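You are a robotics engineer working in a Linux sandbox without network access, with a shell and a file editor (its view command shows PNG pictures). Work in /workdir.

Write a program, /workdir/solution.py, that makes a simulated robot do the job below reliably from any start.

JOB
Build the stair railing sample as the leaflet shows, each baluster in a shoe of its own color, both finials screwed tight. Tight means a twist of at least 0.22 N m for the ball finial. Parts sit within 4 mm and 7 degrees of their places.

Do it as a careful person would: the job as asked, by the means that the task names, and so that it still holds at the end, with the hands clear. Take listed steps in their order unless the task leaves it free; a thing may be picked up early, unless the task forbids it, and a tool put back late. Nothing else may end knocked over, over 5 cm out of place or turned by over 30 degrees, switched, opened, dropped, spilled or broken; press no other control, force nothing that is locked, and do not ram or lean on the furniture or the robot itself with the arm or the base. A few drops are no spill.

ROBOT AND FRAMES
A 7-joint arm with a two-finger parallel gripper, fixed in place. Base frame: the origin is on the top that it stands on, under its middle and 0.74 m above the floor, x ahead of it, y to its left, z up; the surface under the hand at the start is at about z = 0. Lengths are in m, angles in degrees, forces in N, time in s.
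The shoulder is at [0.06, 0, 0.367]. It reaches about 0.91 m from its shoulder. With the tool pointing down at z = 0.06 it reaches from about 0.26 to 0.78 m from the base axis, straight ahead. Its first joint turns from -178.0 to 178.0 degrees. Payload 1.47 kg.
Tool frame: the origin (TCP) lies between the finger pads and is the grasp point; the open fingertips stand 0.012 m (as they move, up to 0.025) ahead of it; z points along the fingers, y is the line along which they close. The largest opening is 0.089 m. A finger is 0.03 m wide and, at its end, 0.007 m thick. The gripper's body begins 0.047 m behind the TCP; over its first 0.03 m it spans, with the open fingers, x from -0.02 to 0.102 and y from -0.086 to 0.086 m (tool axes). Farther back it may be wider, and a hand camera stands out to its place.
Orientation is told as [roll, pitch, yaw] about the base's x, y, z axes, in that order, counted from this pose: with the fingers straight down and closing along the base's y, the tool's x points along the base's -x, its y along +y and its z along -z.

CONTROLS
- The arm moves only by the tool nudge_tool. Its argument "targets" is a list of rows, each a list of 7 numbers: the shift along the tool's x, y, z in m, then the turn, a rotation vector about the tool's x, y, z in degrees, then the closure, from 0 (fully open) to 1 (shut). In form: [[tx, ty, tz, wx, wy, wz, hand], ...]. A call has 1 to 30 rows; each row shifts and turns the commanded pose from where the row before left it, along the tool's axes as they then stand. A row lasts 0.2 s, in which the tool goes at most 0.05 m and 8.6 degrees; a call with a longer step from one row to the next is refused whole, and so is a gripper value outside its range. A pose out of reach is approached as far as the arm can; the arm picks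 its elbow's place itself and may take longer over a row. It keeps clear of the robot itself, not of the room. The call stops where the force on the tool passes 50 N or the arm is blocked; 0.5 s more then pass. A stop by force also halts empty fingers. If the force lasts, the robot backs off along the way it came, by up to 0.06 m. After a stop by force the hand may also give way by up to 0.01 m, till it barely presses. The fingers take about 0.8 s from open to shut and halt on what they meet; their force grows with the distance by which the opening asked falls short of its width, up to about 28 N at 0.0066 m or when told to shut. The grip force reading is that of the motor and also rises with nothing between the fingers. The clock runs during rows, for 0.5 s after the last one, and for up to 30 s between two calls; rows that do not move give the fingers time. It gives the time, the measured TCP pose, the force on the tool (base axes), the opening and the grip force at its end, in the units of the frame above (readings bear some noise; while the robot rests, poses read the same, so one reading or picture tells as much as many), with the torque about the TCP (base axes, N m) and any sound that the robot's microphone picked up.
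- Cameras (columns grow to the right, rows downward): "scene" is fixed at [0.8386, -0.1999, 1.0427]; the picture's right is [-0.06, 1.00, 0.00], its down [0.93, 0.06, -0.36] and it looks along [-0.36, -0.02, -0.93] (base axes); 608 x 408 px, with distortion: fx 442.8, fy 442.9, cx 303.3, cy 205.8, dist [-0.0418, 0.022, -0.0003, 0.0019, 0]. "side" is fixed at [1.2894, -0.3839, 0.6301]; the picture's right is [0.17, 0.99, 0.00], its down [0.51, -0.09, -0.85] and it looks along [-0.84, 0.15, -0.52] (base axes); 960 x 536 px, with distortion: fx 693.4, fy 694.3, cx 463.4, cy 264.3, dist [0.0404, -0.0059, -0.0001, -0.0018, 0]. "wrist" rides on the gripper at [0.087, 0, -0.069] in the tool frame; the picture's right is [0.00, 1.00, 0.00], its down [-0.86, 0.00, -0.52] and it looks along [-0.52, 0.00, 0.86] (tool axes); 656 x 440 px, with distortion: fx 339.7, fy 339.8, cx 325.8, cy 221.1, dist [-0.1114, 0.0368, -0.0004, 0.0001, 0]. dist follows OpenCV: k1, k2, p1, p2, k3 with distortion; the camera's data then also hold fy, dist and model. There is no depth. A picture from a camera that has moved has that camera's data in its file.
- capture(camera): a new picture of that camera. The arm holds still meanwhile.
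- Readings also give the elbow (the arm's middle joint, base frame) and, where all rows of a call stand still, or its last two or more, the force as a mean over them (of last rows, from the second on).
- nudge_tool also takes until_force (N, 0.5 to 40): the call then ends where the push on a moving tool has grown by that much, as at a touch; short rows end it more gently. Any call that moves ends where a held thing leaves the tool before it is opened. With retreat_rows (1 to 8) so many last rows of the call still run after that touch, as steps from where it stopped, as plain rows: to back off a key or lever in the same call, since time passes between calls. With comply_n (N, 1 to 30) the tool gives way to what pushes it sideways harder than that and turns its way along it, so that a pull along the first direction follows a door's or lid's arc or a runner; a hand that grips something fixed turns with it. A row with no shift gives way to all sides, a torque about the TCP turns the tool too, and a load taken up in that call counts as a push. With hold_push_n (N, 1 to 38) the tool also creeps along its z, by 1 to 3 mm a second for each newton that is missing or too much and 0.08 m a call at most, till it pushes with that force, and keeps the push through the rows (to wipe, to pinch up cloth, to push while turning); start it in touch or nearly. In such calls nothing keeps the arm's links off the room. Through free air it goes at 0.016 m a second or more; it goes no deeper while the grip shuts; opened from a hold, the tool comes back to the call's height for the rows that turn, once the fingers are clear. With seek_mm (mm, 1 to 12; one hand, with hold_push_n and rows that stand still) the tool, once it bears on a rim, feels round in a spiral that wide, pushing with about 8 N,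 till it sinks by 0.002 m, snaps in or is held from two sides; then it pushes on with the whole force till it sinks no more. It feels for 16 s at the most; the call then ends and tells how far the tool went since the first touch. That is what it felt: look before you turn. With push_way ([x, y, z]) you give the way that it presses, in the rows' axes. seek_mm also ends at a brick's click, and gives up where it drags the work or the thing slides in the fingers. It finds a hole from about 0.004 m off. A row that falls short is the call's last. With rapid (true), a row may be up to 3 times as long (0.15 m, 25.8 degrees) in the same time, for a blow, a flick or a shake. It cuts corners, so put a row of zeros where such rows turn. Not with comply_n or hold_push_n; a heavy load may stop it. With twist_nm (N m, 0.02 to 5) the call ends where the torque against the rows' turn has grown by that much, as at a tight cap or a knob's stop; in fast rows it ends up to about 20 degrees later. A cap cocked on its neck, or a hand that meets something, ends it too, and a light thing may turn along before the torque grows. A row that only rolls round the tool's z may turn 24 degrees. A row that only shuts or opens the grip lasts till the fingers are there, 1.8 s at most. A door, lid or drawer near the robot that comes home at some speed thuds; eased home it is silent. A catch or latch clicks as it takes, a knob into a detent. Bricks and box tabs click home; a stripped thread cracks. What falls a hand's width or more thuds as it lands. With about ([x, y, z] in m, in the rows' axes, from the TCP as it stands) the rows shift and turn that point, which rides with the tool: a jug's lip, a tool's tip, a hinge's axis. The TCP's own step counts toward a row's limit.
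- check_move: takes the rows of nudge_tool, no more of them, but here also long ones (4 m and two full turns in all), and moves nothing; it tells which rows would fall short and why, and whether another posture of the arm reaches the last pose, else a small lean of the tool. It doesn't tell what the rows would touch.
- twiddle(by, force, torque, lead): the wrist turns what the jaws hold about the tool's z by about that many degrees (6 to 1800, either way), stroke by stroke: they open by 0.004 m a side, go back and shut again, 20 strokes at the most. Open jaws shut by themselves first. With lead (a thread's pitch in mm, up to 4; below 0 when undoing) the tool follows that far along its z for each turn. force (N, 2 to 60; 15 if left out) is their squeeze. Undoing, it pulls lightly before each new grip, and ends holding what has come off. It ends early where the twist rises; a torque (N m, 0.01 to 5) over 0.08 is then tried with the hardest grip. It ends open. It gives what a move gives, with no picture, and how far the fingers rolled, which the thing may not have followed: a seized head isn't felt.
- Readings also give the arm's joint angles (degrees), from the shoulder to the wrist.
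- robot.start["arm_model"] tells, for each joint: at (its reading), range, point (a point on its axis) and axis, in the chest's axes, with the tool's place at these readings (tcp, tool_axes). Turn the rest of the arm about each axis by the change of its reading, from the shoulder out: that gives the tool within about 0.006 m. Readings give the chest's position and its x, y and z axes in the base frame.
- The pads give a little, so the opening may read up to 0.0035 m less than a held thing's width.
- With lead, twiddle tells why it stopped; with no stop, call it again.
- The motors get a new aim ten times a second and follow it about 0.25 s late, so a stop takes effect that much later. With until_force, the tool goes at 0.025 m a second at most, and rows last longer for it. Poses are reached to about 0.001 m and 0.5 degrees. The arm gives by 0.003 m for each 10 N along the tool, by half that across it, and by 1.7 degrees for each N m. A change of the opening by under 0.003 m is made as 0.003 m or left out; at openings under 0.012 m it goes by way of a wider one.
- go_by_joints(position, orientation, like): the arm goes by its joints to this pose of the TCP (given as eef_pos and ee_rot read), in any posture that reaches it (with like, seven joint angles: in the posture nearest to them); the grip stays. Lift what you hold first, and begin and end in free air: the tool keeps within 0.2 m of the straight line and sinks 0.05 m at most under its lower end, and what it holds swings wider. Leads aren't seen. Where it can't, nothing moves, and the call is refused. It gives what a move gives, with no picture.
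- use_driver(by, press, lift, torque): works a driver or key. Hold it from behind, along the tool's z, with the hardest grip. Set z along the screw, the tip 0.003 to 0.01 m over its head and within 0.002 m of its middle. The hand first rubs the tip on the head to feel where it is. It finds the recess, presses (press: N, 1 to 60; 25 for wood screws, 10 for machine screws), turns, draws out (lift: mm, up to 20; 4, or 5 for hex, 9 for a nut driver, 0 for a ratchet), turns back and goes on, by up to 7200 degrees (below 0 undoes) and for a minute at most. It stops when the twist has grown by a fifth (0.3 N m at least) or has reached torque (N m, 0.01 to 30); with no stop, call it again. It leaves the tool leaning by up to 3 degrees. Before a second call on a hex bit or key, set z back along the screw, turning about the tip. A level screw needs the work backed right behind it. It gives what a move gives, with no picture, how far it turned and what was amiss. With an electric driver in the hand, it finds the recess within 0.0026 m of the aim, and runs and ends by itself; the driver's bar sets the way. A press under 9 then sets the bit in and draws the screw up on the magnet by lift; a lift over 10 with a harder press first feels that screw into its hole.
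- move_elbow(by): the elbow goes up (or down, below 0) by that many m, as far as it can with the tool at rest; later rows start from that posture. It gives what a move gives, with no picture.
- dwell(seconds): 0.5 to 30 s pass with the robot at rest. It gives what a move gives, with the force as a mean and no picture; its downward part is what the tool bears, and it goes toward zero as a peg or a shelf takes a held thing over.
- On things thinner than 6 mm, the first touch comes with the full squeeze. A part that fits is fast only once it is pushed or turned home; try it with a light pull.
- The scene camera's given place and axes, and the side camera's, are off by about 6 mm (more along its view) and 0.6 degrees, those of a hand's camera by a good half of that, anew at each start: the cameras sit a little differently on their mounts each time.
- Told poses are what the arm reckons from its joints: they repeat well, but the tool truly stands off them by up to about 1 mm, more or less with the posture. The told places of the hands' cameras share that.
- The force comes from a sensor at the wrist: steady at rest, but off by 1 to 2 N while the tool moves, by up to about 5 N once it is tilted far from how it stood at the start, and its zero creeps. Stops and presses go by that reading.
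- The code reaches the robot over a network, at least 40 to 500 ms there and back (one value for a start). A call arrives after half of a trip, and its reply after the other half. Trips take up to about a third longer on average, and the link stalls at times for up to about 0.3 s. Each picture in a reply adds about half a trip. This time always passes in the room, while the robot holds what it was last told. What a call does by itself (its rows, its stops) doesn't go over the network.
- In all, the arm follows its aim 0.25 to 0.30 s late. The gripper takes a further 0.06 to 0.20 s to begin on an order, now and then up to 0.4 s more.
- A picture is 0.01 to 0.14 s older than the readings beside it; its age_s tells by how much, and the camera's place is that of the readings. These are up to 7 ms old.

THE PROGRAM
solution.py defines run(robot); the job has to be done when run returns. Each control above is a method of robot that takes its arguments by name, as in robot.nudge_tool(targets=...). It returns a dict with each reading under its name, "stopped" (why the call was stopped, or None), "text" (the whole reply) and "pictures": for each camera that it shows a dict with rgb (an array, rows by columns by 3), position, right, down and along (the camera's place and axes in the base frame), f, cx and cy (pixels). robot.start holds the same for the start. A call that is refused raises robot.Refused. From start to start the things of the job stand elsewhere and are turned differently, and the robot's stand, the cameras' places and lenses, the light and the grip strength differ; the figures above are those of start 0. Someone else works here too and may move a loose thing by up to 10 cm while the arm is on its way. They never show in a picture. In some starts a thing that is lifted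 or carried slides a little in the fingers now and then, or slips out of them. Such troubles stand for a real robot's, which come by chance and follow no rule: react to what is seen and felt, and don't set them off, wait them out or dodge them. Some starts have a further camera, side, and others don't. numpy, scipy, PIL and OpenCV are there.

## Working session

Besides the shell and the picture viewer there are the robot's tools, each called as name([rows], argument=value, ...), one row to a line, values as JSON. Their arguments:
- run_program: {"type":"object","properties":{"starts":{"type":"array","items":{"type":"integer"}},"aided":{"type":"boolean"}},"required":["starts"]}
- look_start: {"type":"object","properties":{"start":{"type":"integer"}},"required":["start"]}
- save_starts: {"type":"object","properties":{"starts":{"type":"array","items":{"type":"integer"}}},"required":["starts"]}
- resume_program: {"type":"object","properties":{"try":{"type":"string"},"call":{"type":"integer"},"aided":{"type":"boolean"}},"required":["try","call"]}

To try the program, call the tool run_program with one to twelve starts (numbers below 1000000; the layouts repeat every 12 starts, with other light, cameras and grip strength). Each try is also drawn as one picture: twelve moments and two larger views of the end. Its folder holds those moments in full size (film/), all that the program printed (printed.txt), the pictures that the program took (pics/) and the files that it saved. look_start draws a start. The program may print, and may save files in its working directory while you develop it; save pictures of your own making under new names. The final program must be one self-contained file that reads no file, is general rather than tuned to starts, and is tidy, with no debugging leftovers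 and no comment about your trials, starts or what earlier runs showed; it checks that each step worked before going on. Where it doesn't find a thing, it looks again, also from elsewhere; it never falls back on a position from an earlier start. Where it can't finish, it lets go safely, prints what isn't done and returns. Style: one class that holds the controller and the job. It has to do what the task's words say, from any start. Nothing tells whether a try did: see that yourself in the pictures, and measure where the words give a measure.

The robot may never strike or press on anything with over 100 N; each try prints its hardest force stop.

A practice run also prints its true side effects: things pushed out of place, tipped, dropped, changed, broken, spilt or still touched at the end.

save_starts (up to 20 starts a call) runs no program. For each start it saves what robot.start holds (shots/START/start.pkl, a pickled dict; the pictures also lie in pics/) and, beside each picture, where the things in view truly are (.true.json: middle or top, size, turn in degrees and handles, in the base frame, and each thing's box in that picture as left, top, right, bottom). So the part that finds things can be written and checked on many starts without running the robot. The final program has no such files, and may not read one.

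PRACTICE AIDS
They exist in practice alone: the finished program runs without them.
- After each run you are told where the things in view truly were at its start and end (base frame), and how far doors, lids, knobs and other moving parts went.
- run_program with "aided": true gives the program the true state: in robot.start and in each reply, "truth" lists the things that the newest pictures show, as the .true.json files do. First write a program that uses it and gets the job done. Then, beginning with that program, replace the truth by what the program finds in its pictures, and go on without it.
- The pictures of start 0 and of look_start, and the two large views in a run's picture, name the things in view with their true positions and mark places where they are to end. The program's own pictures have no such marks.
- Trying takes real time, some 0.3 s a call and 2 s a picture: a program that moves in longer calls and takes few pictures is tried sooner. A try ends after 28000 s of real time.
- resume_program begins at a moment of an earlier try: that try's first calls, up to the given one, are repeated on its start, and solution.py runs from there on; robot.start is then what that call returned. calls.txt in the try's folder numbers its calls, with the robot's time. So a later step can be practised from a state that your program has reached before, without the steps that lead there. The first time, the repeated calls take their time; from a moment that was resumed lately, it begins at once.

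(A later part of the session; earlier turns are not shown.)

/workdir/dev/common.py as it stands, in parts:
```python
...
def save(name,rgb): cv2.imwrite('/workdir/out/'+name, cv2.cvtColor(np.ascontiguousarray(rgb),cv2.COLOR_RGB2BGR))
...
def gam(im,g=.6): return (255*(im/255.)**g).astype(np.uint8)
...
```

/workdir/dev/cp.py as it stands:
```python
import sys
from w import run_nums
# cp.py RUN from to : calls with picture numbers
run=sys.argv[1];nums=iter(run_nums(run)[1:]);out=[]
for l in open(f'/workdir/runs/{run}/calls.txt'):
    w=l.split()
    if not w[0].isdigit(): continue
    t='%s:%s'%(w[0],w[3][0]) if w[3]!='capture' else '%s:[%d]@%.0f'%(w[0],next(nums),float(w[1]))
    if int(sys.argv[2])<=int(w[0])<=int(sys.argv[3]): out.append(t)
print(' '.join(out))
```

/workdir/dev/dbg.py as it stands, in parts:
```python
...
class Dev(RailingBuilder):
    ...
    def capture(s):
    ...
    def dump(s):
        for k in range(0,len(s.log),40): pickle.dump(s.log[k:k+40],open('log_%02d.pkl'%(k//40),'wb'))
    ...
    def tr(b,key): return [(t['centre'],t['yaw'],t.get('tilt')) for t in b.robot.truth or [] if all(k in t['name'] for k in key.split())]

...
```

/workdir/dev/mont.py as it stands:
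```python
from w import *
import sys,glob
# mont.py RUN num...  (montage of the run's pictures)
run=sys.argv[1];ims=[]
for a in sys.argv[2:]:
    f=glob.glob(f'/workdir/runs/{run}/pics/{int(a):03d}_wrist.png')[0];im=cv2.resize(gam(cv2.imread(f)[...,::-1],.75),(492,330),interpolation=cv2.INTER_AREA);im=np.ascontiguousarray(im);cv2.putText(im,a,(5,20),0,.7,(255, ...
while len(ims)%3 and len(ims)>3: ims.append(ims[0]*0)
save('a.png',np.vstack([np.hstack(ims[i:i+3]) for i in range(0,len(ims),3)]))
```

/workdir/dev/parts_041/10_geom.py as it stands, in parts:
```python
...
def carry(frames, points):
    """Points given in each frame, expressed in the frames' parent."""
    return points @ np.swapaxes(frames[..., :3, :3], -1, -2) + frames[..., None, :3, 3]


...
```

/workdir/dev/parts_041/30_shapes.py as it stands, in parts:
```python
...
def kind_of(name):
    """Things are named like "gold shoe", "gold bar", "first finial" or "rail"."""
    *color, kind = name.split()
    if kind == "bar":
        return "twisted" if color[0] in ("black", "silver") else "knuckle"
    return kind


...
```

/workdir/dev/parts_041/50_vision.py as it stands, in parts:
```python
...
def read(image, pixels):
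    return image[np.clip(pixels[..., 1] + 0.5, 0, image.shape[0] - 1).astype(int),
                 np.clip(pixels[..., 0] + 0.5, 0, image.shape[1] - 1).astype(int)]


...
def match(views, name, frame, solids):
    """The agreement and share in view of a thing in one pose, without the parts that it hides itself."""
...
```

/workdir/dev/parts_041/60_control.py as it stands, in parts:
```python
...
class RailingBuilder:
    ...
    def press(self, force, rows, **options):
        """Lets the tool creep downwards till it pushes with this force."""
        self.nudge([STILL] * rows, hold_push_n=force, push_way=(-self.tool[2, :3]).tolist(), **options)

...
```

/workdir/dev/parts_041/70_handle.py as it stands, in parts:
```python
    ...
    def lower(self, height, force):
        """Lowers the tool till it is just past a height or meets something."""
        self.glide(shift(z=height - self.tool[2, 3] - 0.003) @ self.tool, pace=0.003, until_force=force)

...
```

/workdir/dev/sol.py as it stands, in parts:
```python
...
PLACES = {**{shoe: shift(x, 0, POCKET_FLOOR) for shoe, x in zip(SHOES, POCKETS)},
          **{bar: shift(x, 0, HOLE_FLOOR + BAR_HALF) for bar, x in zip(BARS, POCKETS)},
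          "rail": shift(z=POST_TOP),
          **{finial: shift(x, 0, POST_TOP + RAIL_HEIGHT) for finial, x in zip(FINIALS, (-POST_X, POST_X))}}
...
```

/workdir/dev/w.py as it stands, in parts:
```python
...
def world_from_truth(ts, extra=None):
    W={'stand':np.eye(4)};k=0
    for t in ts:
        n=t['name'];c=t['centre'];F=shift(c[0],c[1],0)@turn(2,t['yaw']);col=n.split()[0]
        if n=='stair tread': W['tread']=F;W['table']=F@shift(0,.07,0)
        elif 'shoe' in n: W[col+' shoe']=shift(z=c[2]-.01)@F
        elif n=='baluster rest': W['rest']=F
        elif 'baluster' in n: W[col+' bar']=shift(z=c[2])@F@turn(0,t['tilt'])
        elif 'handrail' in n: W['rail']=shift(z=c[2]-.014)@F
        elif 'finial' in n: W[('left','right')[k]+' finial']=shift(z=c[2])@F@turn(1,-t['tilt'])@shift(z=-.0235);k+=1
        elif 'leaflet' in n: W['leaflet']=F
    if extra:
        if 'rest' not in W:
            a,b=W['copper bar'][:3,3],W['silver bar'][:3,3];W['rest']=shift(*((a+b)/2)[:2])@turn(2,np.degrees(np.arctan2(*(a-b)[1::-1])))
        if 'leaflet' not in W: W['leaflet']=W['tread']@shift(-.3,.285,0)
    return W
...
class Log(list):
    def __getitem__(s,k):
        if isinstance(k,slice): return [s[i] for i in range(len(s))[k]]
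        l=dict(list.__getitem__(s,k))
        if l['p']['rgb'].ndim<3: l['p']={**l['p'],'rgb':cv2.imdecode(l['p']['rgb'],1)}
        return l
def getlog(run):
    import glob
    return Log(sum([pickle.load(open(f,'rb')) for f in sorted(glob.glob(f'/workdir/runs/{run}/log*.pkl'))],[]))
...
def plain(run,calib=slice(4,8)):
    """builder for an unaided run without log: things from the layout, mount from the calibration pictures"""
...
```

View /workdir/out/a.png

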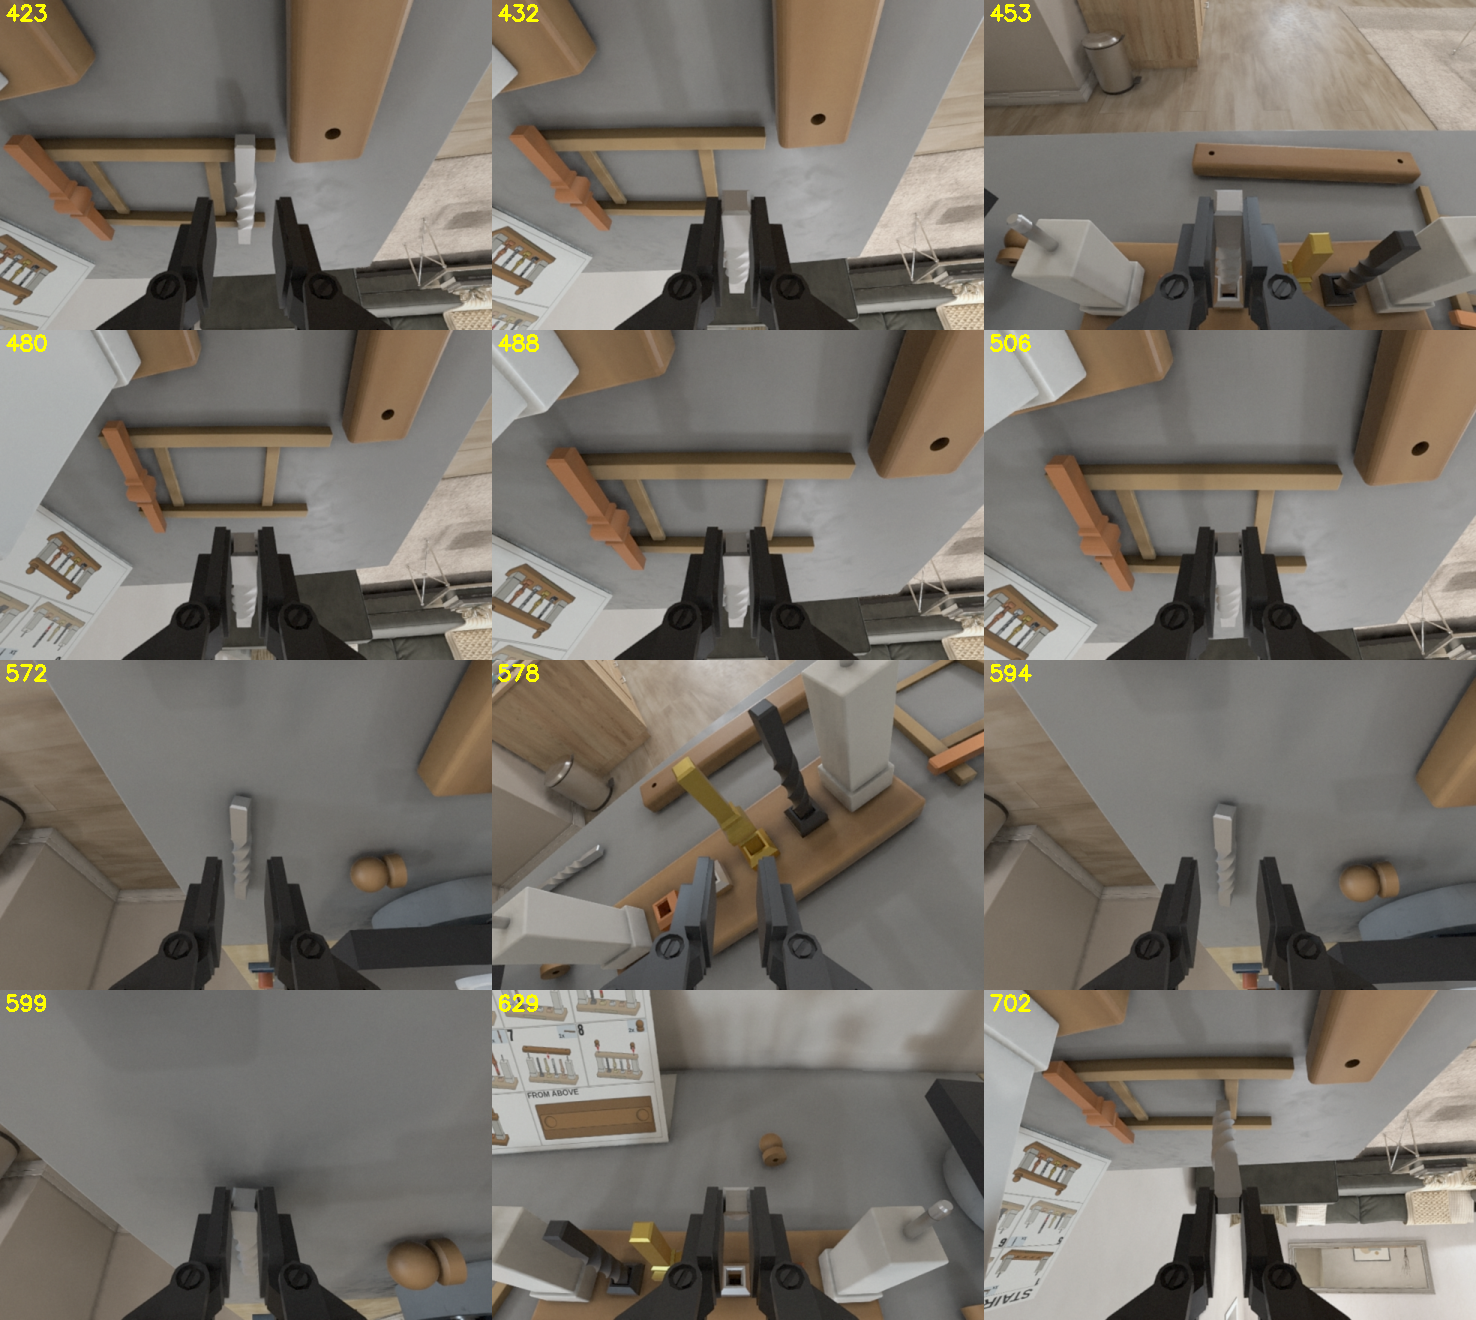

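```bash
cd /workdir/dev; cat > n3.py <<'E'
from w import *
run='041_start92'
b=plain(run)
rows=[]
for nums in ((430,432,448,450,453),(599,601,621,626,629),(599,601,638,642,645),(738,740,758,762,766),(738,740,785,789,793)):
    ims=[]
    for n in nums:
        v=b.vw(n,.0128);T=inv(b.things['tread']@PLACES['silver bar'])@b.tool
        print(n,T[:3,3]*1000,np.degrees(np.arcsin(T[2,2])).round(1))
        ims.append(cv2.resize(gam(v.rgb[230:440,285:370].astype(np.uint8),.75),None,fx=2,fy=2,interpolation=cv2.INTER_CUBIC))
        ims[-1]=np.ascontiguousarray(ims[-1]);cv2.putText(ims[-1],str(n),(5,20),0,.6,(255,255,0),2)
    rows.append(np.hstack(ims));print()
rows.append(rows[0]*0)
save('a.png',np.vstack([np.hstack(rows[i:i+2]) for i in (0,2,4)]))
E
OMP_NUM_THREADS=1 python3 n3.py
```

```text
calibrated [ 0.001 -0.    -0.001 -0.002 -0.002  0.004] 1.498
430 [-268.905 -162.766  -13.279] -69.8
432 [-248.086 -167.509   56.745] -69.8
448 [-40.774 116.142 150.827] -20.0
450 [-41.716  87.727 139.889] -20.0
453 [-42.07   59.682 130.058] -20.2

599 [ 146.834 -131.549  -21.263] -69.6
601 [ 126.542 -128.962   49.591] -69.6
621 [  43.741 -112.974  151.36 ] -20.3
626 [ 43.387 -84.193 140.402] -20.6
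629 [ 44.309 -56.174 131.36 ] -20.5

599 [ 146.834 -131.549  -21.263] -69.6
601 [ 126.542 -128.962   49.591] -69.6
638 [ 43.945 -92.501 191.516] -42.2
642 [ 43.918 -70.171 171.455] -41.8
645 [ 44.027 -47.846 151.142] -42.3

738 [-254.732 -138.733  -15.889] -69.8
740 [-234.366 -142.711   55.191] -70.2
758 [-41.39  113.985 156.132] -20.0
762 [-42.112  85.111 145.542] -19.7
766 [-43.346  57.479 138.098] -20.0

738 [-254.732 -138.733  -15.889] -69.8
740 [-234.366 -142.711   55.191] -70.2
785 [-40.825 112.945 157.676] -20.8
789 [-40.801  85.669 147.665] -20.5
793 [-42.165  57.181 136.676] -20.8
```

View /workdir/out/a.png

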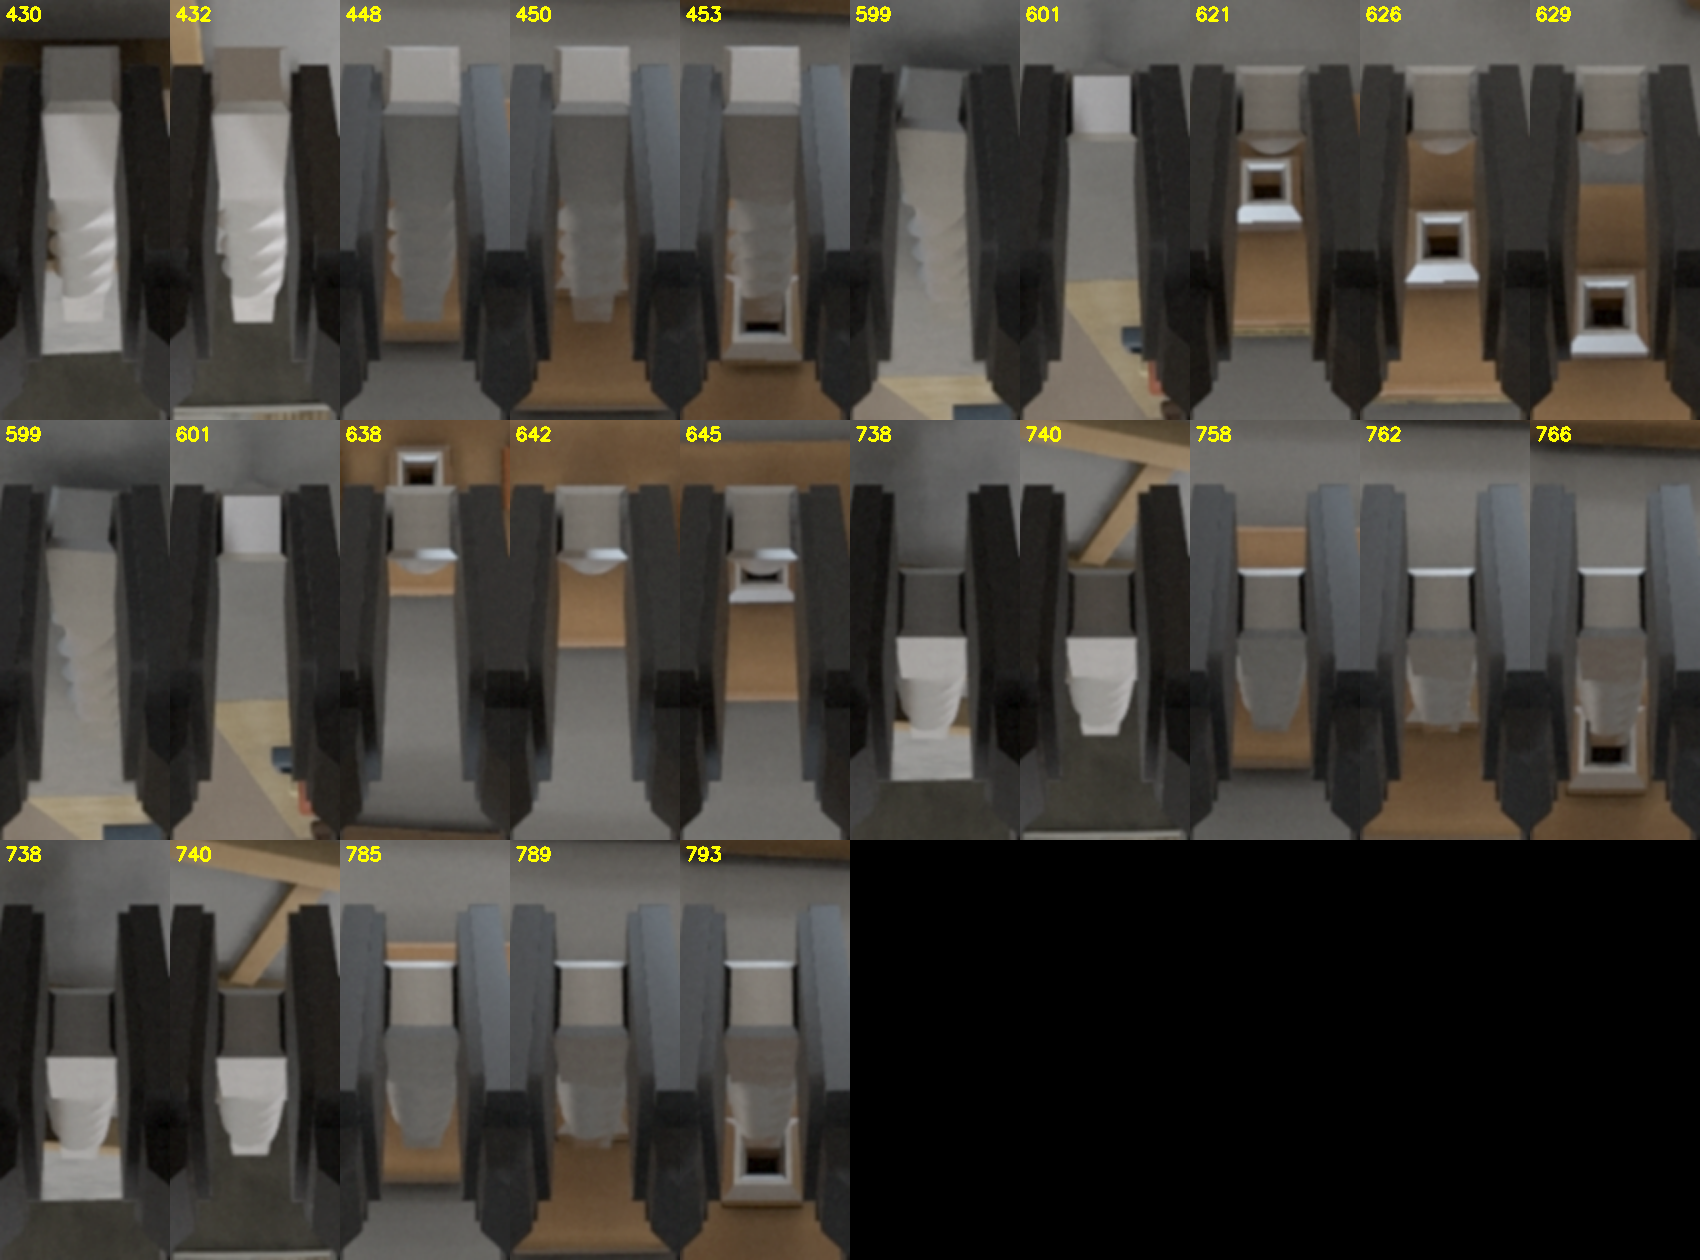

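```bash
cd /workdir/dev; grep -E "slide|guess tread|close tread|seen tread" ../runs/043_start94/log.txt | head -14 | cut -c1-120; cat > n4.py <<'E'
from w import *
import glob,re,os
out=[]
for d in sorted(glob.glob('/workdir/runs/0[2-4]*')):
    run=os.path.basename(d)
    if int(run[:3])<29 or not os.path.exists(d+'/log.txt'): continue
    L=getlog(run)
    if not len(L): continue
    pic=0;prev=None
    lines=open(d+'/log.txt').read().split('\n')
    for i,l in enumerate(lines):
        if l.startswith('  pic'): pic=int(l.split()[1])
        m=re.match(r'\* (close|guess) ([a-z ]+) ([-0-9.]+) \[(.*)\]',l)
        if m and pic<len(L):
            n=m[2];p=np.array(m[4].split(),float)/1000
            key={'rail':'handrail','rest':'baluster rest','tread':'stair tread','leaflet':'leaflet'}.get(n) or ('finial' if 'finial' in n else n.split()[0]+' shoe' if 'shoe' in n else n.split()[0]+' '+kind_of(n))
            T=[t['centre'] for k in range(max(pic-3,0),pic+1) for t in (list.__getitem__(L,k)['truth'] or []) if all(x in t['name'] for x in key.split())]
            if not list.__getitem__(L,pic)['truth']: continue
            e=min([norm((p-t)[:2]) for t in T],default=9)
            out.append((m[1],kind_of(n),float(m[3]),e<(.032 if 'finial' in n or n=='leaflet' else .014 if 'shoe' in n or n=='rail' else .006),run,pic,e,n))
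import collections
for what in ('close','guess'):
  for k in ('shoe','finial','rail','twisted','knuckle','rest','tread'):
    t=sorted(o[2] for o in out if o[:2]==(what,k) and o[3]);f=sorted([(o[2],o[4],o[5],round(o[6],3),o[7][:3]) for o in out if o[:2]==(what,k) and not o[3] and (what=='close' or o[6]<9)])[::-1]
    print(what,k,len(t),t[:9],'FALSE',len(f),[(a,b[:3]+b[9:],c,float(d),e) for a,b,c,d,e in f[:5]])
E
OMP_NUM_THREADS=1 python3 n4.py
```

```text
* guess tread 1.38 [  81.  -181.1   -0. ]
* slide tread [  22.2  -36.6    0.     0.     0.  -418.9] 3.49
* seen tread 1.48 0.52 [0.1 0.2 0.  0.  0.  2.5]
* guess tread 1.59 [ 126.3 -195.2    0. ]
* seen tread 1.79 0.27 [-0.3 -0.2  0.   0.   0.   0.6]
* seen tread 1.81 0.28 [-0.5  0.1  0.   0.   0.   0.3]
* seen tread 1.37 0.38 [-0.2  0.4  0.   0.   0.   0.3]
* seen tread 1.44 0.51 [ 0.1  0.1  0.   0.   0.  -4.7]
* seen tread 1.49 0.30 [-0.1 -0.2  0.   0.   0.   5.2]
* seen tread 1.46 0.45 [-0.4 -0.3  0.   0.   0.   7.1]
* seen tread 1.52 0.18 [ 0.2 -0.6  0.   0.   0.   5.5]
* seen tread 1.66 0.22 [ 0.8 -0.3  0.   0.   0.  -0. ]
* seen tread 1.71 0.25 [ 0.5 -0.3  0.   0.   0.  -2.6]
* seen tread 1.62 0.49 [ 0.6  0.   0.   0.   0.  -2. ]
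close shoe 66 [0.08, 0.36, 0.71, 1.05, 1.12, 1.21, 1.24, 1.27, 1.27] FALSE 20 [(1.5, '04082', 267, 0.209, 'bla'), (1.48, '04082', 255, 0.157, 'sil'), (1.39, '04082', 245, 0.157, 'sil'), (1.19, '04082', 236, 0.351, 'cop'), (1.02, '04082', 194, 0.322, 'cop')]
close finial 51 [1.32, 1.34, 1.37, 1.41, 1.44, 1.45, 1.45, 1.47, 1.49] FALSE 51 [(1.57, '03156', 104, 0.151, 'sec'), (1.55, '03151', 143, 0.096, 'sec'), (1.51, '03151', 137, 0.095, 'sec'), (1.48, '03151', 122, 0.096, 'sec'), (1.47, '03151', 140, 0.096, 'sec')]
close rail 31 [0.45, 0.53, 0.58, 0.58, 0.58, 0.58, 0.6, 0.67, 0.67] FALSE 65 [(1.56, '03235', 3, 0.015, 'rai'), (1.06, '04392', 22, 0.153, 'rai'), (0.98, '03135', 102, 0.064, 'rai'), (0.91, '03135', 96, 0.096, 'rai'), (0.81, '03135', 90, 0.084, 'rai')]
close twisted 5 [1.52, 1.59, 2.16, 2.32, 2.4] FALSE 0 []
close knuckle 16 [1.32, 1.33, 1.38, 1.39, 1.4, 1.42, 1.43, 1.44, 1.44] FALSE 0 []
close rest 8 [1.16, 1.2, 1.22, 1.23, 1.25, 1.33, 1.36, 1.38] FALSE 3 [(1.23, '03463', 10, 0.025, 'res'), (1.2, '03464', 10, 0.029, 'res'), (1.02, '04391', 10, 0.021, 'res')]
close tread 5 [1.37, 1.41, 1.43, 1.44, 1.58] FALSE 2 [(1.5, '03458', 4, 0.008, 'tre'), (1.24, '03158', 4, 0.008, 'tre')]
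guess shoe 194 [0.0, 0.01, 0.01, 0.01, 0.01, 0.01, 0.01, 0.02, 0.03] FALSE 79 [(1.29, '04082', 243, 0.157, 'sil'), (1.28, '04082', 265, 0.21, 'bla'), (1.27, '04082', 253, 0.157, 'sil'), (1.06, '04392', 150, 0.31, 'cop'), (1.05, '04392', 104, 0.309, 'cop')]
guess finial 93 [0.39, 0.55, 1.02, 1.06, 1.07, 1.1, 1.19, 1.19, 1.21] FALSE 121 [(1.57, '03156', 103, 0.15, 'sec'), (1.51, '03458', 313, 0.069, 'sec'), (1.46, '03151', 145, 0.096, 'sec'), (1.45, '03151', 150, 0.096, 'sec'), (1.45, '03151', 131, 0.096, 'sec')]
guess rail 48 [0.44, 0.52, 0.52, 0.53, 0.57, 0.58, 0.59, 0.61, 0.61] FALSE 76 [(1.96, '03235', 1, 0.014, 'rai'), (0.93, '04392', 20, 0.162, 'rai'), (0.85, '04082', 248, 1.001, 'rai'), (0.78, '04079', 48, 0.151, 'rai'), (0.78, '03461', 26, 0.045, 'rai')]
guess twisted 71 [0.87, 1.06, 1.32, 1.36, 1.4, 1.41, 1.47, 1.5, 1.52] FALSE 3 [(1.21, '03464', 10, 0.104, 'sil'), (0.86, '04078', 47, 0.01, 'bla'), (0.5, '04081', 47, 0.039, 'sil')]
guess knuckle 96 [0.69, 0.96, 0.97, 0.98, 1.0, 1.0, 1.01, 1.02, 1.02] FALSE 0 []
guess rest 62 [0.8, 1.07, 1.07, 1.1, 1.11, 1.13, 1.14, 1.14, 1.16] FALSE 5 [(1.83, '04083', 98, 0.04, 'res'), (1.39, '03157', 50, 0.014, 'res'), (1.23, '04081', 47, 0.023, 'res'), (1.22, '04080', 48, 0.011, 'res'), (1.14, '03461', 64, 0.023, 'res')]
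guess tread 22 [1.03, 1.08, 1.09, 1.09, 1.1, 1.22, 1.23, 1.25, 1.29] FALSE 3 [(1.47, '03157', 3, 0.008, 'tre'), (1.11, '03458', 3, 0.006, 'tre'), (0.94, '03158', 3, 0.007, 'tre')]
```

View /workdir/runs/041_start94/film.png

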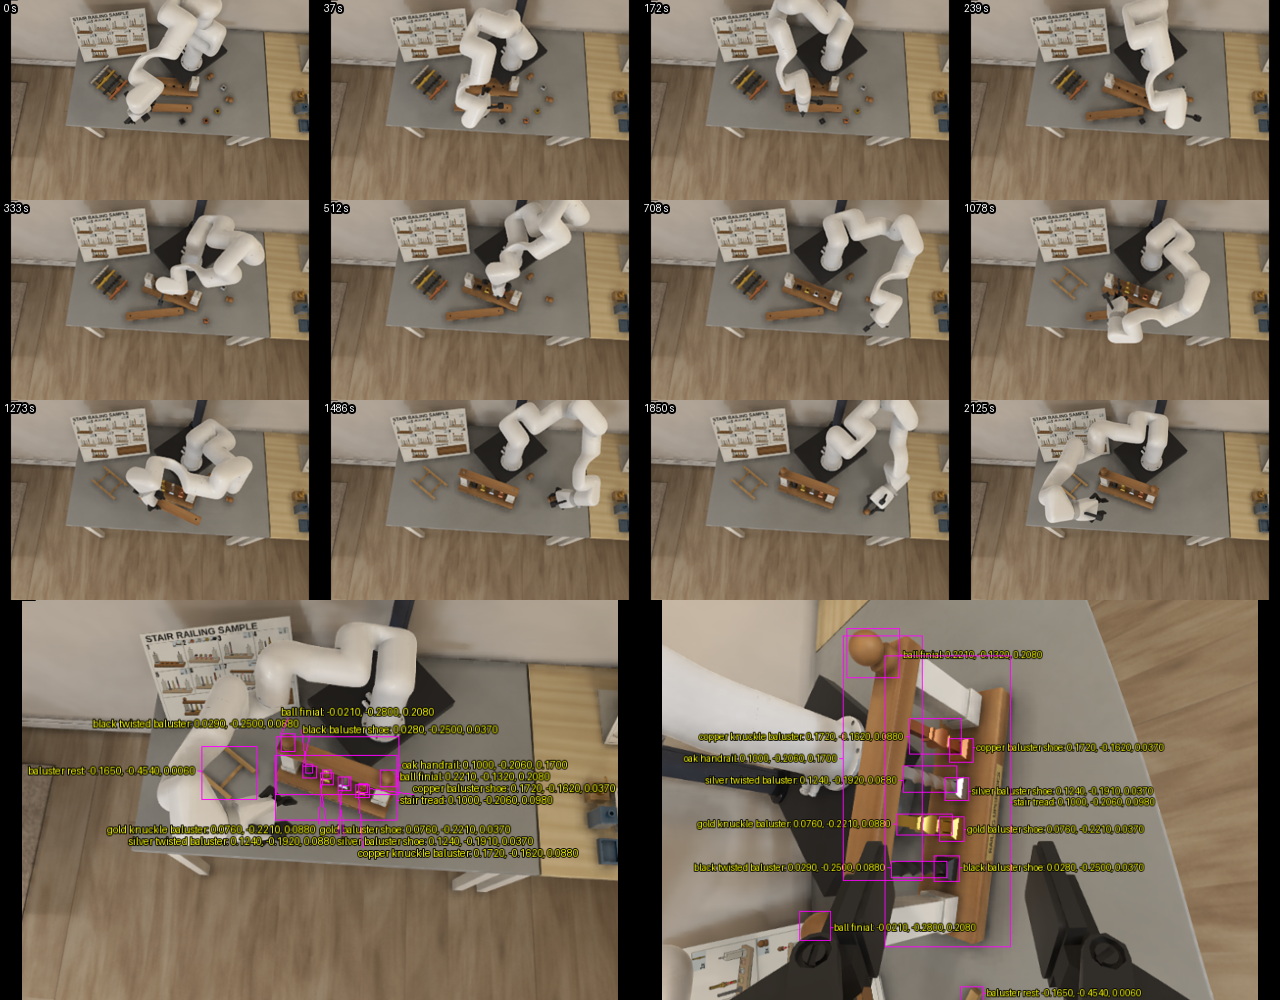

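```bash
cd /workdir/dev; python3 cp.py 041_start94 560 1130 | sed -E 's/[0-9]+:([ng])/\1/g; s/([ng]) /\1/g'
```

```text
nnnnnn566:[616]@842 ngggggnn575:[625]@854 nnnnnn582:[632]@861 n584:[634]@864 nnngngngngngnngnngn604:[655]@897 nn607:[658]@900 nnn611:[662]@903 nnnnnnn619:[670]@914 nggnn625:[677]@923 nnnnnn632:[684]@930 n634:[686]@933 nnngnngngngngngnngn654:[706]@966 nnn658:[710]@969 nn661:[714]@972 nnnnnn668:[721]@982 nggnn674:[727]@989 nnnnnn681:[734]@996 n683:[736]@999 nnnnngnnnnnn696:[749]@1020 nnn700:[754]@1024 nn703:[757]@1026 nnnnn709:[763]@1036 nggnn715:[769]@1044 nnnnnn722:[776]@1051 n724:[778]@1054 nnngngngngngnngngngnnnn748:[803]@1092 nnn752:[807]@1095 nnn756:[811]@1098 nnnnnnnnn766:[821]@1112 nggnn772:[827]@1121 nnnn777:[832]@1126 n779:[834]@1129 nngngngnnnnn792:[848]@1146 nnn796:[852]@1150 nnn800:[856]@1154 nnnnnnnnnnnnnnnnngngngn824:[881]@1222 nnn828:[885]@1226 nnnnnnn836:[893]@1235 nngnnnnn845:[902]@1244 nnn849:[906]@1248 ngngngnnnn860:[917]@1259 nnnnnngnngnnnnn876:[934]@1280 nngngngngnnnn890:[948]@1298 nnn894:[952]@1301 nn897:[955]@1304 nnnnnn904:[962]@1314 ggn908:[966]@1320 nggggn915:[973]@1331 gn918:[976]@1335 ggn922:[981]@1342 nggnn928:[987]@1351 ngn932:[991]@1356 gn935:[994]@1359 gn938:[997]@1390 gn941:[1000]@1393 942:[1001]@1404 943:[1002]@1404 944:[1003]@1404 945:[1004]@1404 gnn949:[1008]@1410 nnnnnn956:[1016]@1418 n958:[1018]@1420 nnngnngngn969:[1029]@1436 nn972:[1032]@1439 nn975:[1035]@1441 nnnnnn982:[1042]@1452 gn985:[1045]@1455 nggnn991:[1051]@1465 nnnnnn998:[1058]@1473 n1000:[1060]@1475 ngngngngngngngngngnnnn1023:[1084]@1509 nnnnggnn1032:[1093]@1524 nnnnnn1039:[1100]@1532 n1041:[1102]@1534 ngnngnngnnngnngnngngngngngngnnnnn1075:[1137]@1598 nnnn1080:t 1081:t 1082:t nn1085:[1149]@1759 nggggnn1093:[1157]@1772 nnnnnn1100:[1164]@1780 n1102:[1166]@1782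 ngngngngn1112:[1176]@1794 nnnnggnn1121:[1185]@1811 nnnnnn1128:[1192]@1818 n1130:[1194]@1820
```

```bash
cd /workdir/dev; python3 mont.py 041_start94 821 827 834 856 881 893 917 955 962; sed -n 800,824p ../runs/041_start94/calls.txt | tr '\n' ' '; python3 cp.py 041_start94 30 560 | sed -E 's/[0-9]+:([ng])/\1/g; s/([ng]) /\1/g'
```

```text
800 1153.5 s capture 801 1154.6 s nudge_tool 802 1155.6 s nudge_tool 803 1156.6 s nudge_tool 804 1157.6 s nudge_tool 805 1158.6 s nudge_tool 806 1159.6 s nudge_tool 807 1162.1 s nudge_tool 808 1163.9 s nudge_tool 809 1165.7 s nudge_tool 810 1182.5 s nudge_tool 811 1184.3 s nudge_tool 812 1192.0 s nudge_tool 813 1209.2 s nudge_tool 814 1211.0 s nudge_tool 815 1212.2 s nudge_tool 816 1214.2 s nudge_tool 817 1215.9 s nudge_tool 818 1216.8 s go_by_joints 819 1218.4 s nudge_tool 820 1219.2 s go_by_joints 821 1220.8 s nudge_tool 822 1221.7 s go_by_joints 823 1222.5 s nudge_tool 824 1222.5 s capture n31:[37]@39 ggn35:[42]@45 ggggn41:[49]@54 gggn46:[56]@86 gggggggn55:[70]@132 nggnn61:[77]@168 nnnnnn68:[85]@176 n70:[87]@179 nngnngnnnn81:[100]@192 nnn85:[104]@195 nnn89:[108]@199 nnnnnnggnn100:[121]@215 nnnnnnnnnngn113:[135]@234 nggnn119:[142]@243 nnnnnn126:[149]@250 n128:[152]@253 ngngngngngnnnn143:[168]@271 nnn147:[172]@275 nnn151:[176]@278 nnnnnnnnn161:[187]@290 ngggnn168:[195]@300 nnnnnn175:[202]@308 n177:[204]@310 nnnnnnnn186:[214]@324 nnn190:[218]@328 nnn194:[222]@332 nnnnnnnnnn205:[234]@345 nggnn211:[241]@354 nnnn216:[246]@360 n218:[248]@363 nngngnngngngn232:[263]@382 nnn236:[267]@386 n238:[269]@387 nnnnnn245:[277]@396 nggnn251:[283]@407 nnnnnn258:[291]@414 n260:[293]@417 ngnngngnnnn272:[305]@431 nnn276:[309]@434 nnn280:[314]@438 nnnnnnnggnn292:[326]@457 nnnnnn299:[334]@466 n301:[336]@469 ngngnnnnnn312:[349]@491 nnnnngngngngnnnnnn331:[370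]@514 nnnnnngnngnngngngnnnn353:[393]@551 nnn357:[397]@555 nn360:[400]@557 nnn364:[404]@563 gn367:[407]@567 368:[408]@567 369:[409]@567 nggggnn377:[418]@584 nnnnnn384:[425]@591 n386:[427]@594 nnnnnnnnnn397:[439]@608 nnn401:[443]@612 nnn405:[447]@615 nnnnnnnggnn417:[459]@636 nnnnnn424:[467]@643 n426:[469]@646 ngnnnnnnnnn438:[482]@671 nnnnngngnnnnnn453:[499]@687 nnnnnngngn464:[510]@707 nnn468:[515]@710 nnn472:[519]@714 nnnnn478:[525]@722 ggn482:[529]@727 483:[530]@727 484:[531]@727 nggnn490:[537]@737 nnnnnn497:[544]@744 n499:[547]@748 nnnnnnn507:[555]@757 nnn511:[559]@760 nnn515:[563]@764 nnnnnnnggggnn529:[578]@789 nnnn534:[583]@794 n536:[585]@798 ngngngngngnnnnn552:[601]@827 n554:[603]@828 nnn558:[608]@832 nn
```

View /workdir/out/a.png

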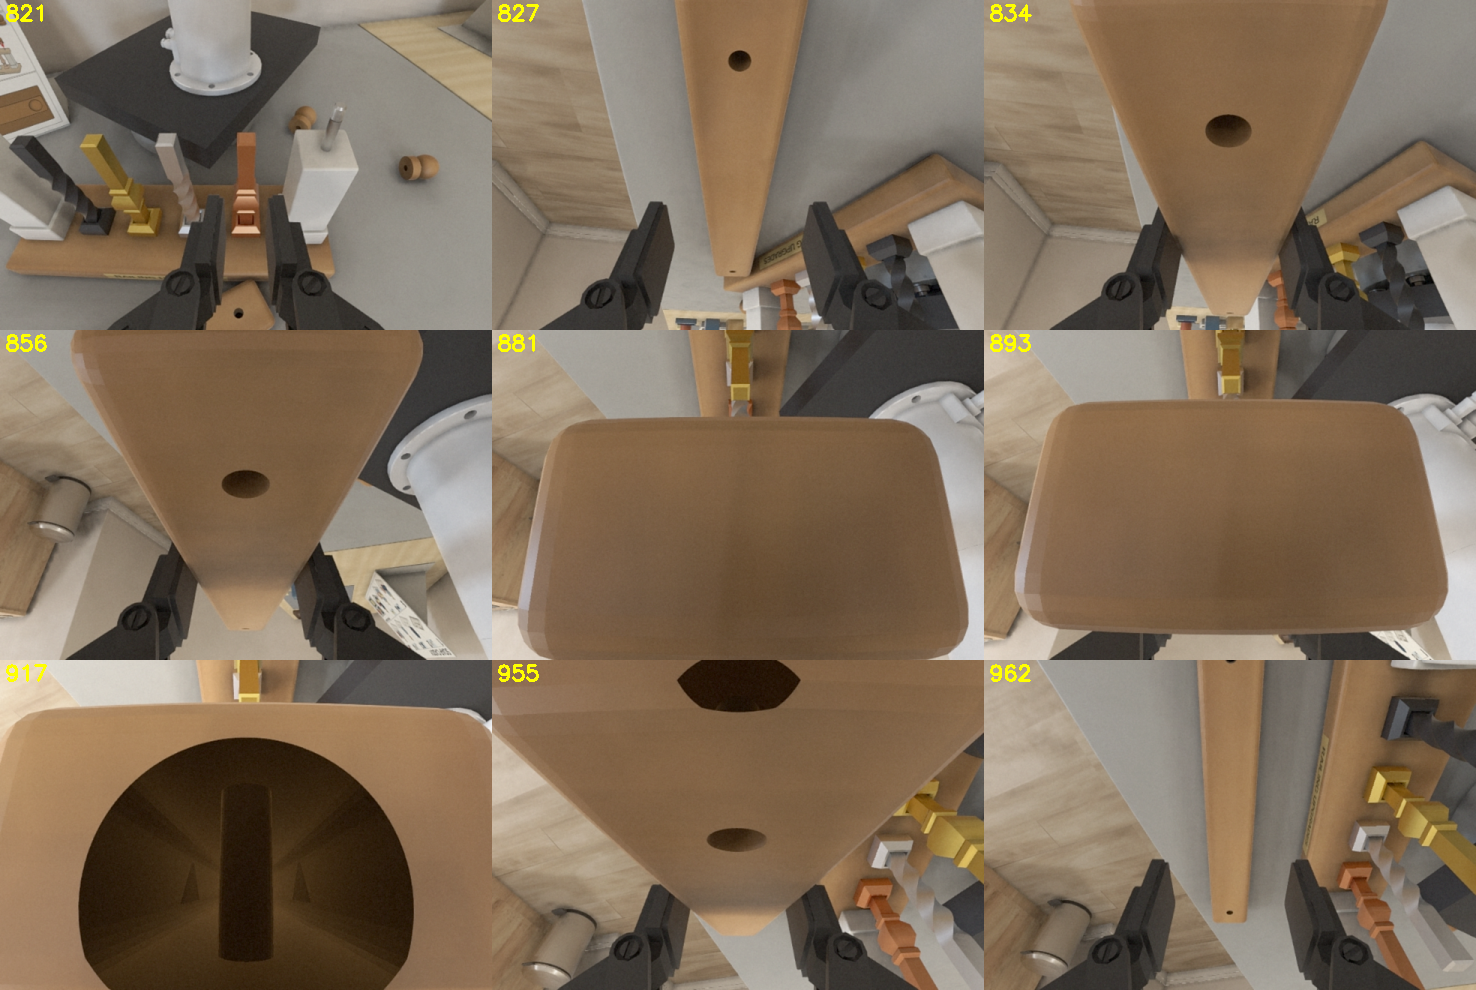

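```bash
cd /workdir/dev; for d in ../runs/0{29,3,4}*; do [ -f $d/log.txt ] && awk -v r=$(basename $d) '/^INSTALL/{n=$2} /^\* short/{if(n=="rail") s=s" "$3} END{if(s!="")printf "%s:%s | ", substr(r,10), s}' $d/log.txt; done; echo; cat > /workdir/solution.py <<'E'
import sys;sys.path.insert(0,'/workdir/dev')
from dbg import *
def run(robot):
    b=Dev(robot);b.closure=1.0
    def show(tag):
        b.robot.capture(camera='scene');r=b.robot.last
        print(tag,r['eef_pos'],r['ee_rot'],r['contact_force'],r['moment'],r['opening'],b.tr('handrail'),(r['stopped'] or '')[:60],[l[:200] for l in r['text'].split('\n')[12:]])
    show('start');print(b.tr('stair tread'))
    b.lower(b.tool[2,3]-.043,5);show('lower')
    b.press(8,6);show('press')
    b.press(8,6);show('press')
    b.press(8,2,seek_mm=4);show('seek')
    b.press(8,6);show('press')
    b.press(8,2,seek_mm=6);show('seek')
    b.press(8,2,seek_mm=4);show('seek')
E
```

```text
51: 38.83 32.23 28.03 27.83 -0.87 | 53: 19.70 19.70 -0.50 | 56: -0.01 | 57: 19.40 19.40 -0.20 | 35: 38.71 25.51 19.41 19.41 -0.49 | 58: 18.15 12.05 5.85 0.05 | 60: -0.16 | 61: -0.01 | 62: 27.90 27.90 -0.00 | 64: -0.10 | 78: 28.10 28.10 -0.20 | 79: 27.39 14.79 3.69 -0.01 | 80: 27.47 27.47 -0.63 | 81: 28.10 20.70 3.50 0.00 | 83: 27.85 27.75 0.05 | 91: 38.24 33.04 33.04 -0.86 | 92: -0.37 | 94: 38.59 27.79 27.79 -0.31 | 
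```

resume_program(try="041_start94", call=806, aided=true)

```text
start 94: the program ran to its end; ended at 1203 s after 16 calls; force stops 0; side effects: handrail is still touched; picture: runs/044_start94/film.png
truly, at the start (base frame, m): black baluster shoe middle [0.296, -0.251, 0.01], turned -6.0 degrees; black twisted baluster middle [-0.139, -0.448, 0.018], turned 12.0 degrees; gold baluster shoe middle [0.375, -0.049, 0.01], turned -101.0 degrees; gold knuckle baluster middle [-0.19, -0.459, 0.018], turned 12.0 degrees; silver baluster shoe middle [0.288, 0.078, 0.01], turned -78.0 degrees; silver twisted baluster middle [-0.241, -0.47, 0.018], turned 12.0 degrees; copper baluster shoe middle [0.379, -0.14, 0.01], turned -27.0 degrees; copper knuckle baluster middle [-0.089, -0.437, 0.018], turned 12.0 degrees; oak handrail middle [0.163, -0.291, 0.014], turned 51.0 degrees; ball finial middle [0.182, 0.061, 0.018], turned -90.0 degrees; ball finial middle [0.367, 0.055, 0.018], turned -147.0 degrees; stair tread middle [0.082, -0.181, 0.098], turned 49.0 degrees
truly, at the end (base frame, m): black baluster shoe middle [0.053, -0.236, 0.037], turned 30.0 degrees; black twisted baluster middle [0.052, -0.235, 0.088], turned -150.0 degrees; gold baluster shoe middle [0.101, -0.208, 0.037], turned -150.0 degrees; gold knuckle baluster middle [0.101, -0.208, 0.088], turned -150.0 degrees; silver baluster shoe middle [0.149, -0.18, 0.037], turned -150.0 degrees; silver twisted baluster middle [0.149, -0.18, 0.088], turned 30.0 degrees; copper baluster shoe middle [0.197, -0.152, 0.037], turned -150.0 degrees; copper knuckle baluster middle [0.197, -0.152, 0.088], turned -149.0 degrees; oak handrail middle [0.172, -0.167, 0.191], turned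 28.0 degrees; ball finial middle [0.182, 0.061, 0.018], turned -90.0 degrees; ball finial middle [0.367, 0.055, 0.018], turned -147.0 degrees; stair tread middle [0.125, -0.194, 0.098], turned 30.0 degrees; baluster rest middle [-0.165, -0.454, 0.006], turned 12.0 degrees
start [0.1147, -0.1995, 0.2316] [-0.1, -24.4, 30.5] [-2.0, -0.6, -1.1] [0.11, -0.39, -0.1] 0.0481 [([0.178, -0.162, 0.206], 30.0, 6)]  []
[([0.125, -0.194, 0.098], 30.0, 0)]
lower [0.1139, -0.1997, 0.2042] [-0.1, -24.4, 30.6] [-2.0, 0.2, -2.4] [-0.1, -0.15, -0.1] 0.0481 [([0.177, -0.163, 0.191], 31.0, 4)] stopped in row 12: the force on the tool changed by as much  ["stopped in row 12: the force on the tool changed by as much as was asked; the commanded pose now lies on the row's line, as far along as the tool got"]
press [0.1142, -0.2002, 0.204] [-0.1, -24.5, 30.8] [-3.9, 0.2, 4.8] [0.04, -0.3, 0.0] 0.0481 [([0.177, -0.163, 0.191], 31.0, 4)]  ['chest axes: [[1.0, 0.0, 0.0], [0.0, 1.0, 0.0], [0.0, 0.0, 1.0]]']
press [0.1143, -0.2006, 0.204] [-0.1, -24.5, 30.8] [-3.8, 0.4, 4.7] [0.01, -0.29, -0.01] 0.0481 [([0.177, -0.163, 0.191], 31.0, 4)]  ['chest axes: [[1.0, 0.0, 0.0], [0.0, 1.0, 0.0], [0.0, 0.0, 1.0]]']
seek [0.1115, -0.1963, 0.2042] [-0.9, -23.7, 31.0] [-1.3, -1.3, -2.3] [-0.01, -0.2, -0.24] 0.0484 [([0.175, -0.16, 0.191], 30.0, 4)] stopped in row 2: it sank and bears again, or is held from t ['chest position: [0.0, 0.0, 0.367]', 'chest axes: [[1.0, 0.0, 0.0], [0.0, 1.0, 0.0], [0.0, 0.0, 1.0]]', 'stopped in row 2: it sank and bears again, or is held from two sides; the commanded pose is now the measured one']
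press [0.111, -0.1968, 0.2034] [-1.1, -23.9, 31.0] [-2.9, -1.7, 4.2] [0.06, -0.35, -0.27] 0.0481 [([0.175, -0.16, 0.191], 30.0, 4)]  ['chest axes: [[1.0, 0.0, 0.0], [0.0, 1.0, 0.0], [0.0, 0.0, 1.0]]']
seek [0.1072, -0.2018, 0.2036] [-1.0, -24.3, 31.4] [-0.9, 0.6, -2.3] [-0.04, -0.2, -0.09] 0.0481 [([0.171, -0.164, 0.191], 31.0, 4)] stopped in row 2: it sank and bears again, or is held from t ['chest position: [0.0, 0.0, 0.367]', 'chest axes: [[1.0, 0.0, 0.0], [0.0, 1.0, 0.0], [0.0, 0.0, 1.0]]', 'stopped in row 2: it sank and bears again, or is held from two sides; the commanded pose is now the measured one']
seek [0.1067, -0.201, 0.2018] [-0.7, -25.0, 28.2] [-2.0, 3.6, 4.2] [0.11, -0.36, 0.48] 0.0481 [([0.172, -0.167, 0.191], 28.0, 4)]  ['chest position: [0.0, 0.0, 0.367]', 'chest axes: [[1.0, 0.0, 0.0], [0.0, 1.0, 0.0], [0.0, 0.0, 1.0]]']
```

```bash
cd /workdir/dev; sed -n 262,276p parts/50_vision.py; cat > n5.py <<'E'
from w import *
import glob,re,os,pickle,types
cases=[]
for d in sorted(glob.glob('/workdir/runs/0[34]*')):
    run=os.path.basename(d)
    if int(run[:3])<34 or not os.path.exists(d+'/log.txt'): continue
    L=getlog(run)
    if not len(L): continue
    pic=0
    for l in open(d+'/log.txt'):
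        if l.startswith('  pic'): pic=int(l.split()[1])
        m=re.match(r'\* seen ([a-z]+ bar|rail|rest) ([-0-9.]+) ([0-9.]+)',l)
        if m and pic<len(L):
            n=m[1];e=list.__getitem__(L,pic)
            key={'rail':'handrail','rest':'baluster rest'}.get(n) or n.split()[0]+' '+kind_of(n)
            T=[t['centre'] for t in e['truth'] or [] if all(x in t['name'] for x in key.split())]
            if T and n in e['things']: cases.append((run,pic,n,e,np.array(T[0]),float(m[2]),float(m[3])))
pickle.dump(cases,open('along.pkl','wb'));print(len(cases))
for run,pic,n,e,T,s,sh in cases:
    d=carry(inv(e['things'][n]),T[None])[0];ax=2 if 'bar' in n else 0
    if abs(d[ax])>.003: print(run,pic,n,d*1000,s,sh)
E
OMP_NUM_THREADS=1 python3 n5.py
```

```text
    cues = (seen, aligned), (lit, inner), (seen * rim, outer), pattern, (shown, seen)
    return np.array([((weights * values).sum(1), weights.sum(1)) for weights, values in cues])


def agreement(views, name, frames, shapes, solids):
    """For each pose of a thing: how well it explains the pictures (about 1.5 if it does), its share in view,
    and how surely it is more than a patch of that color."""
    sums, share, fitted = np.zeros((5, 2, len(frames))), np.zeros(len(frames)), len(frames) == 1
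    for view, shape in zip(views, shapes):
        size, middles = np.array(view.open.shape[::-1]), frames[:, :3, 3]
        inside = np.flatnonzero((np.abs(project(view, middles) - size / 2) < size * (9 if fitted else 0.75)).all(1))
        for part in np.array_split(inside, len(inside) // 500 + 1):
            found = evidence(view, name, frames[part], shape, solids)
            sums[..., part] += found / np.maximum(norm(middles[part] - view.camera[:3, 3], axis=1), 0.2) ** 2
            share[part] = np.maximum(share[part], found[4, 0] / (found[4, 1] + 1))
105
034_start64 82 rest [-28.825   0.854   6.   ] 1.29 0.28
040_start80 63 rest [-10.531   0.633   6.   ] 1.52 0.84
040_start81 63 rest [-22.853   0.751   6.   ] 1.23 0.8
043_start91 45 rest [-21.332   1.68    6.   ] 1.08 0.5
```

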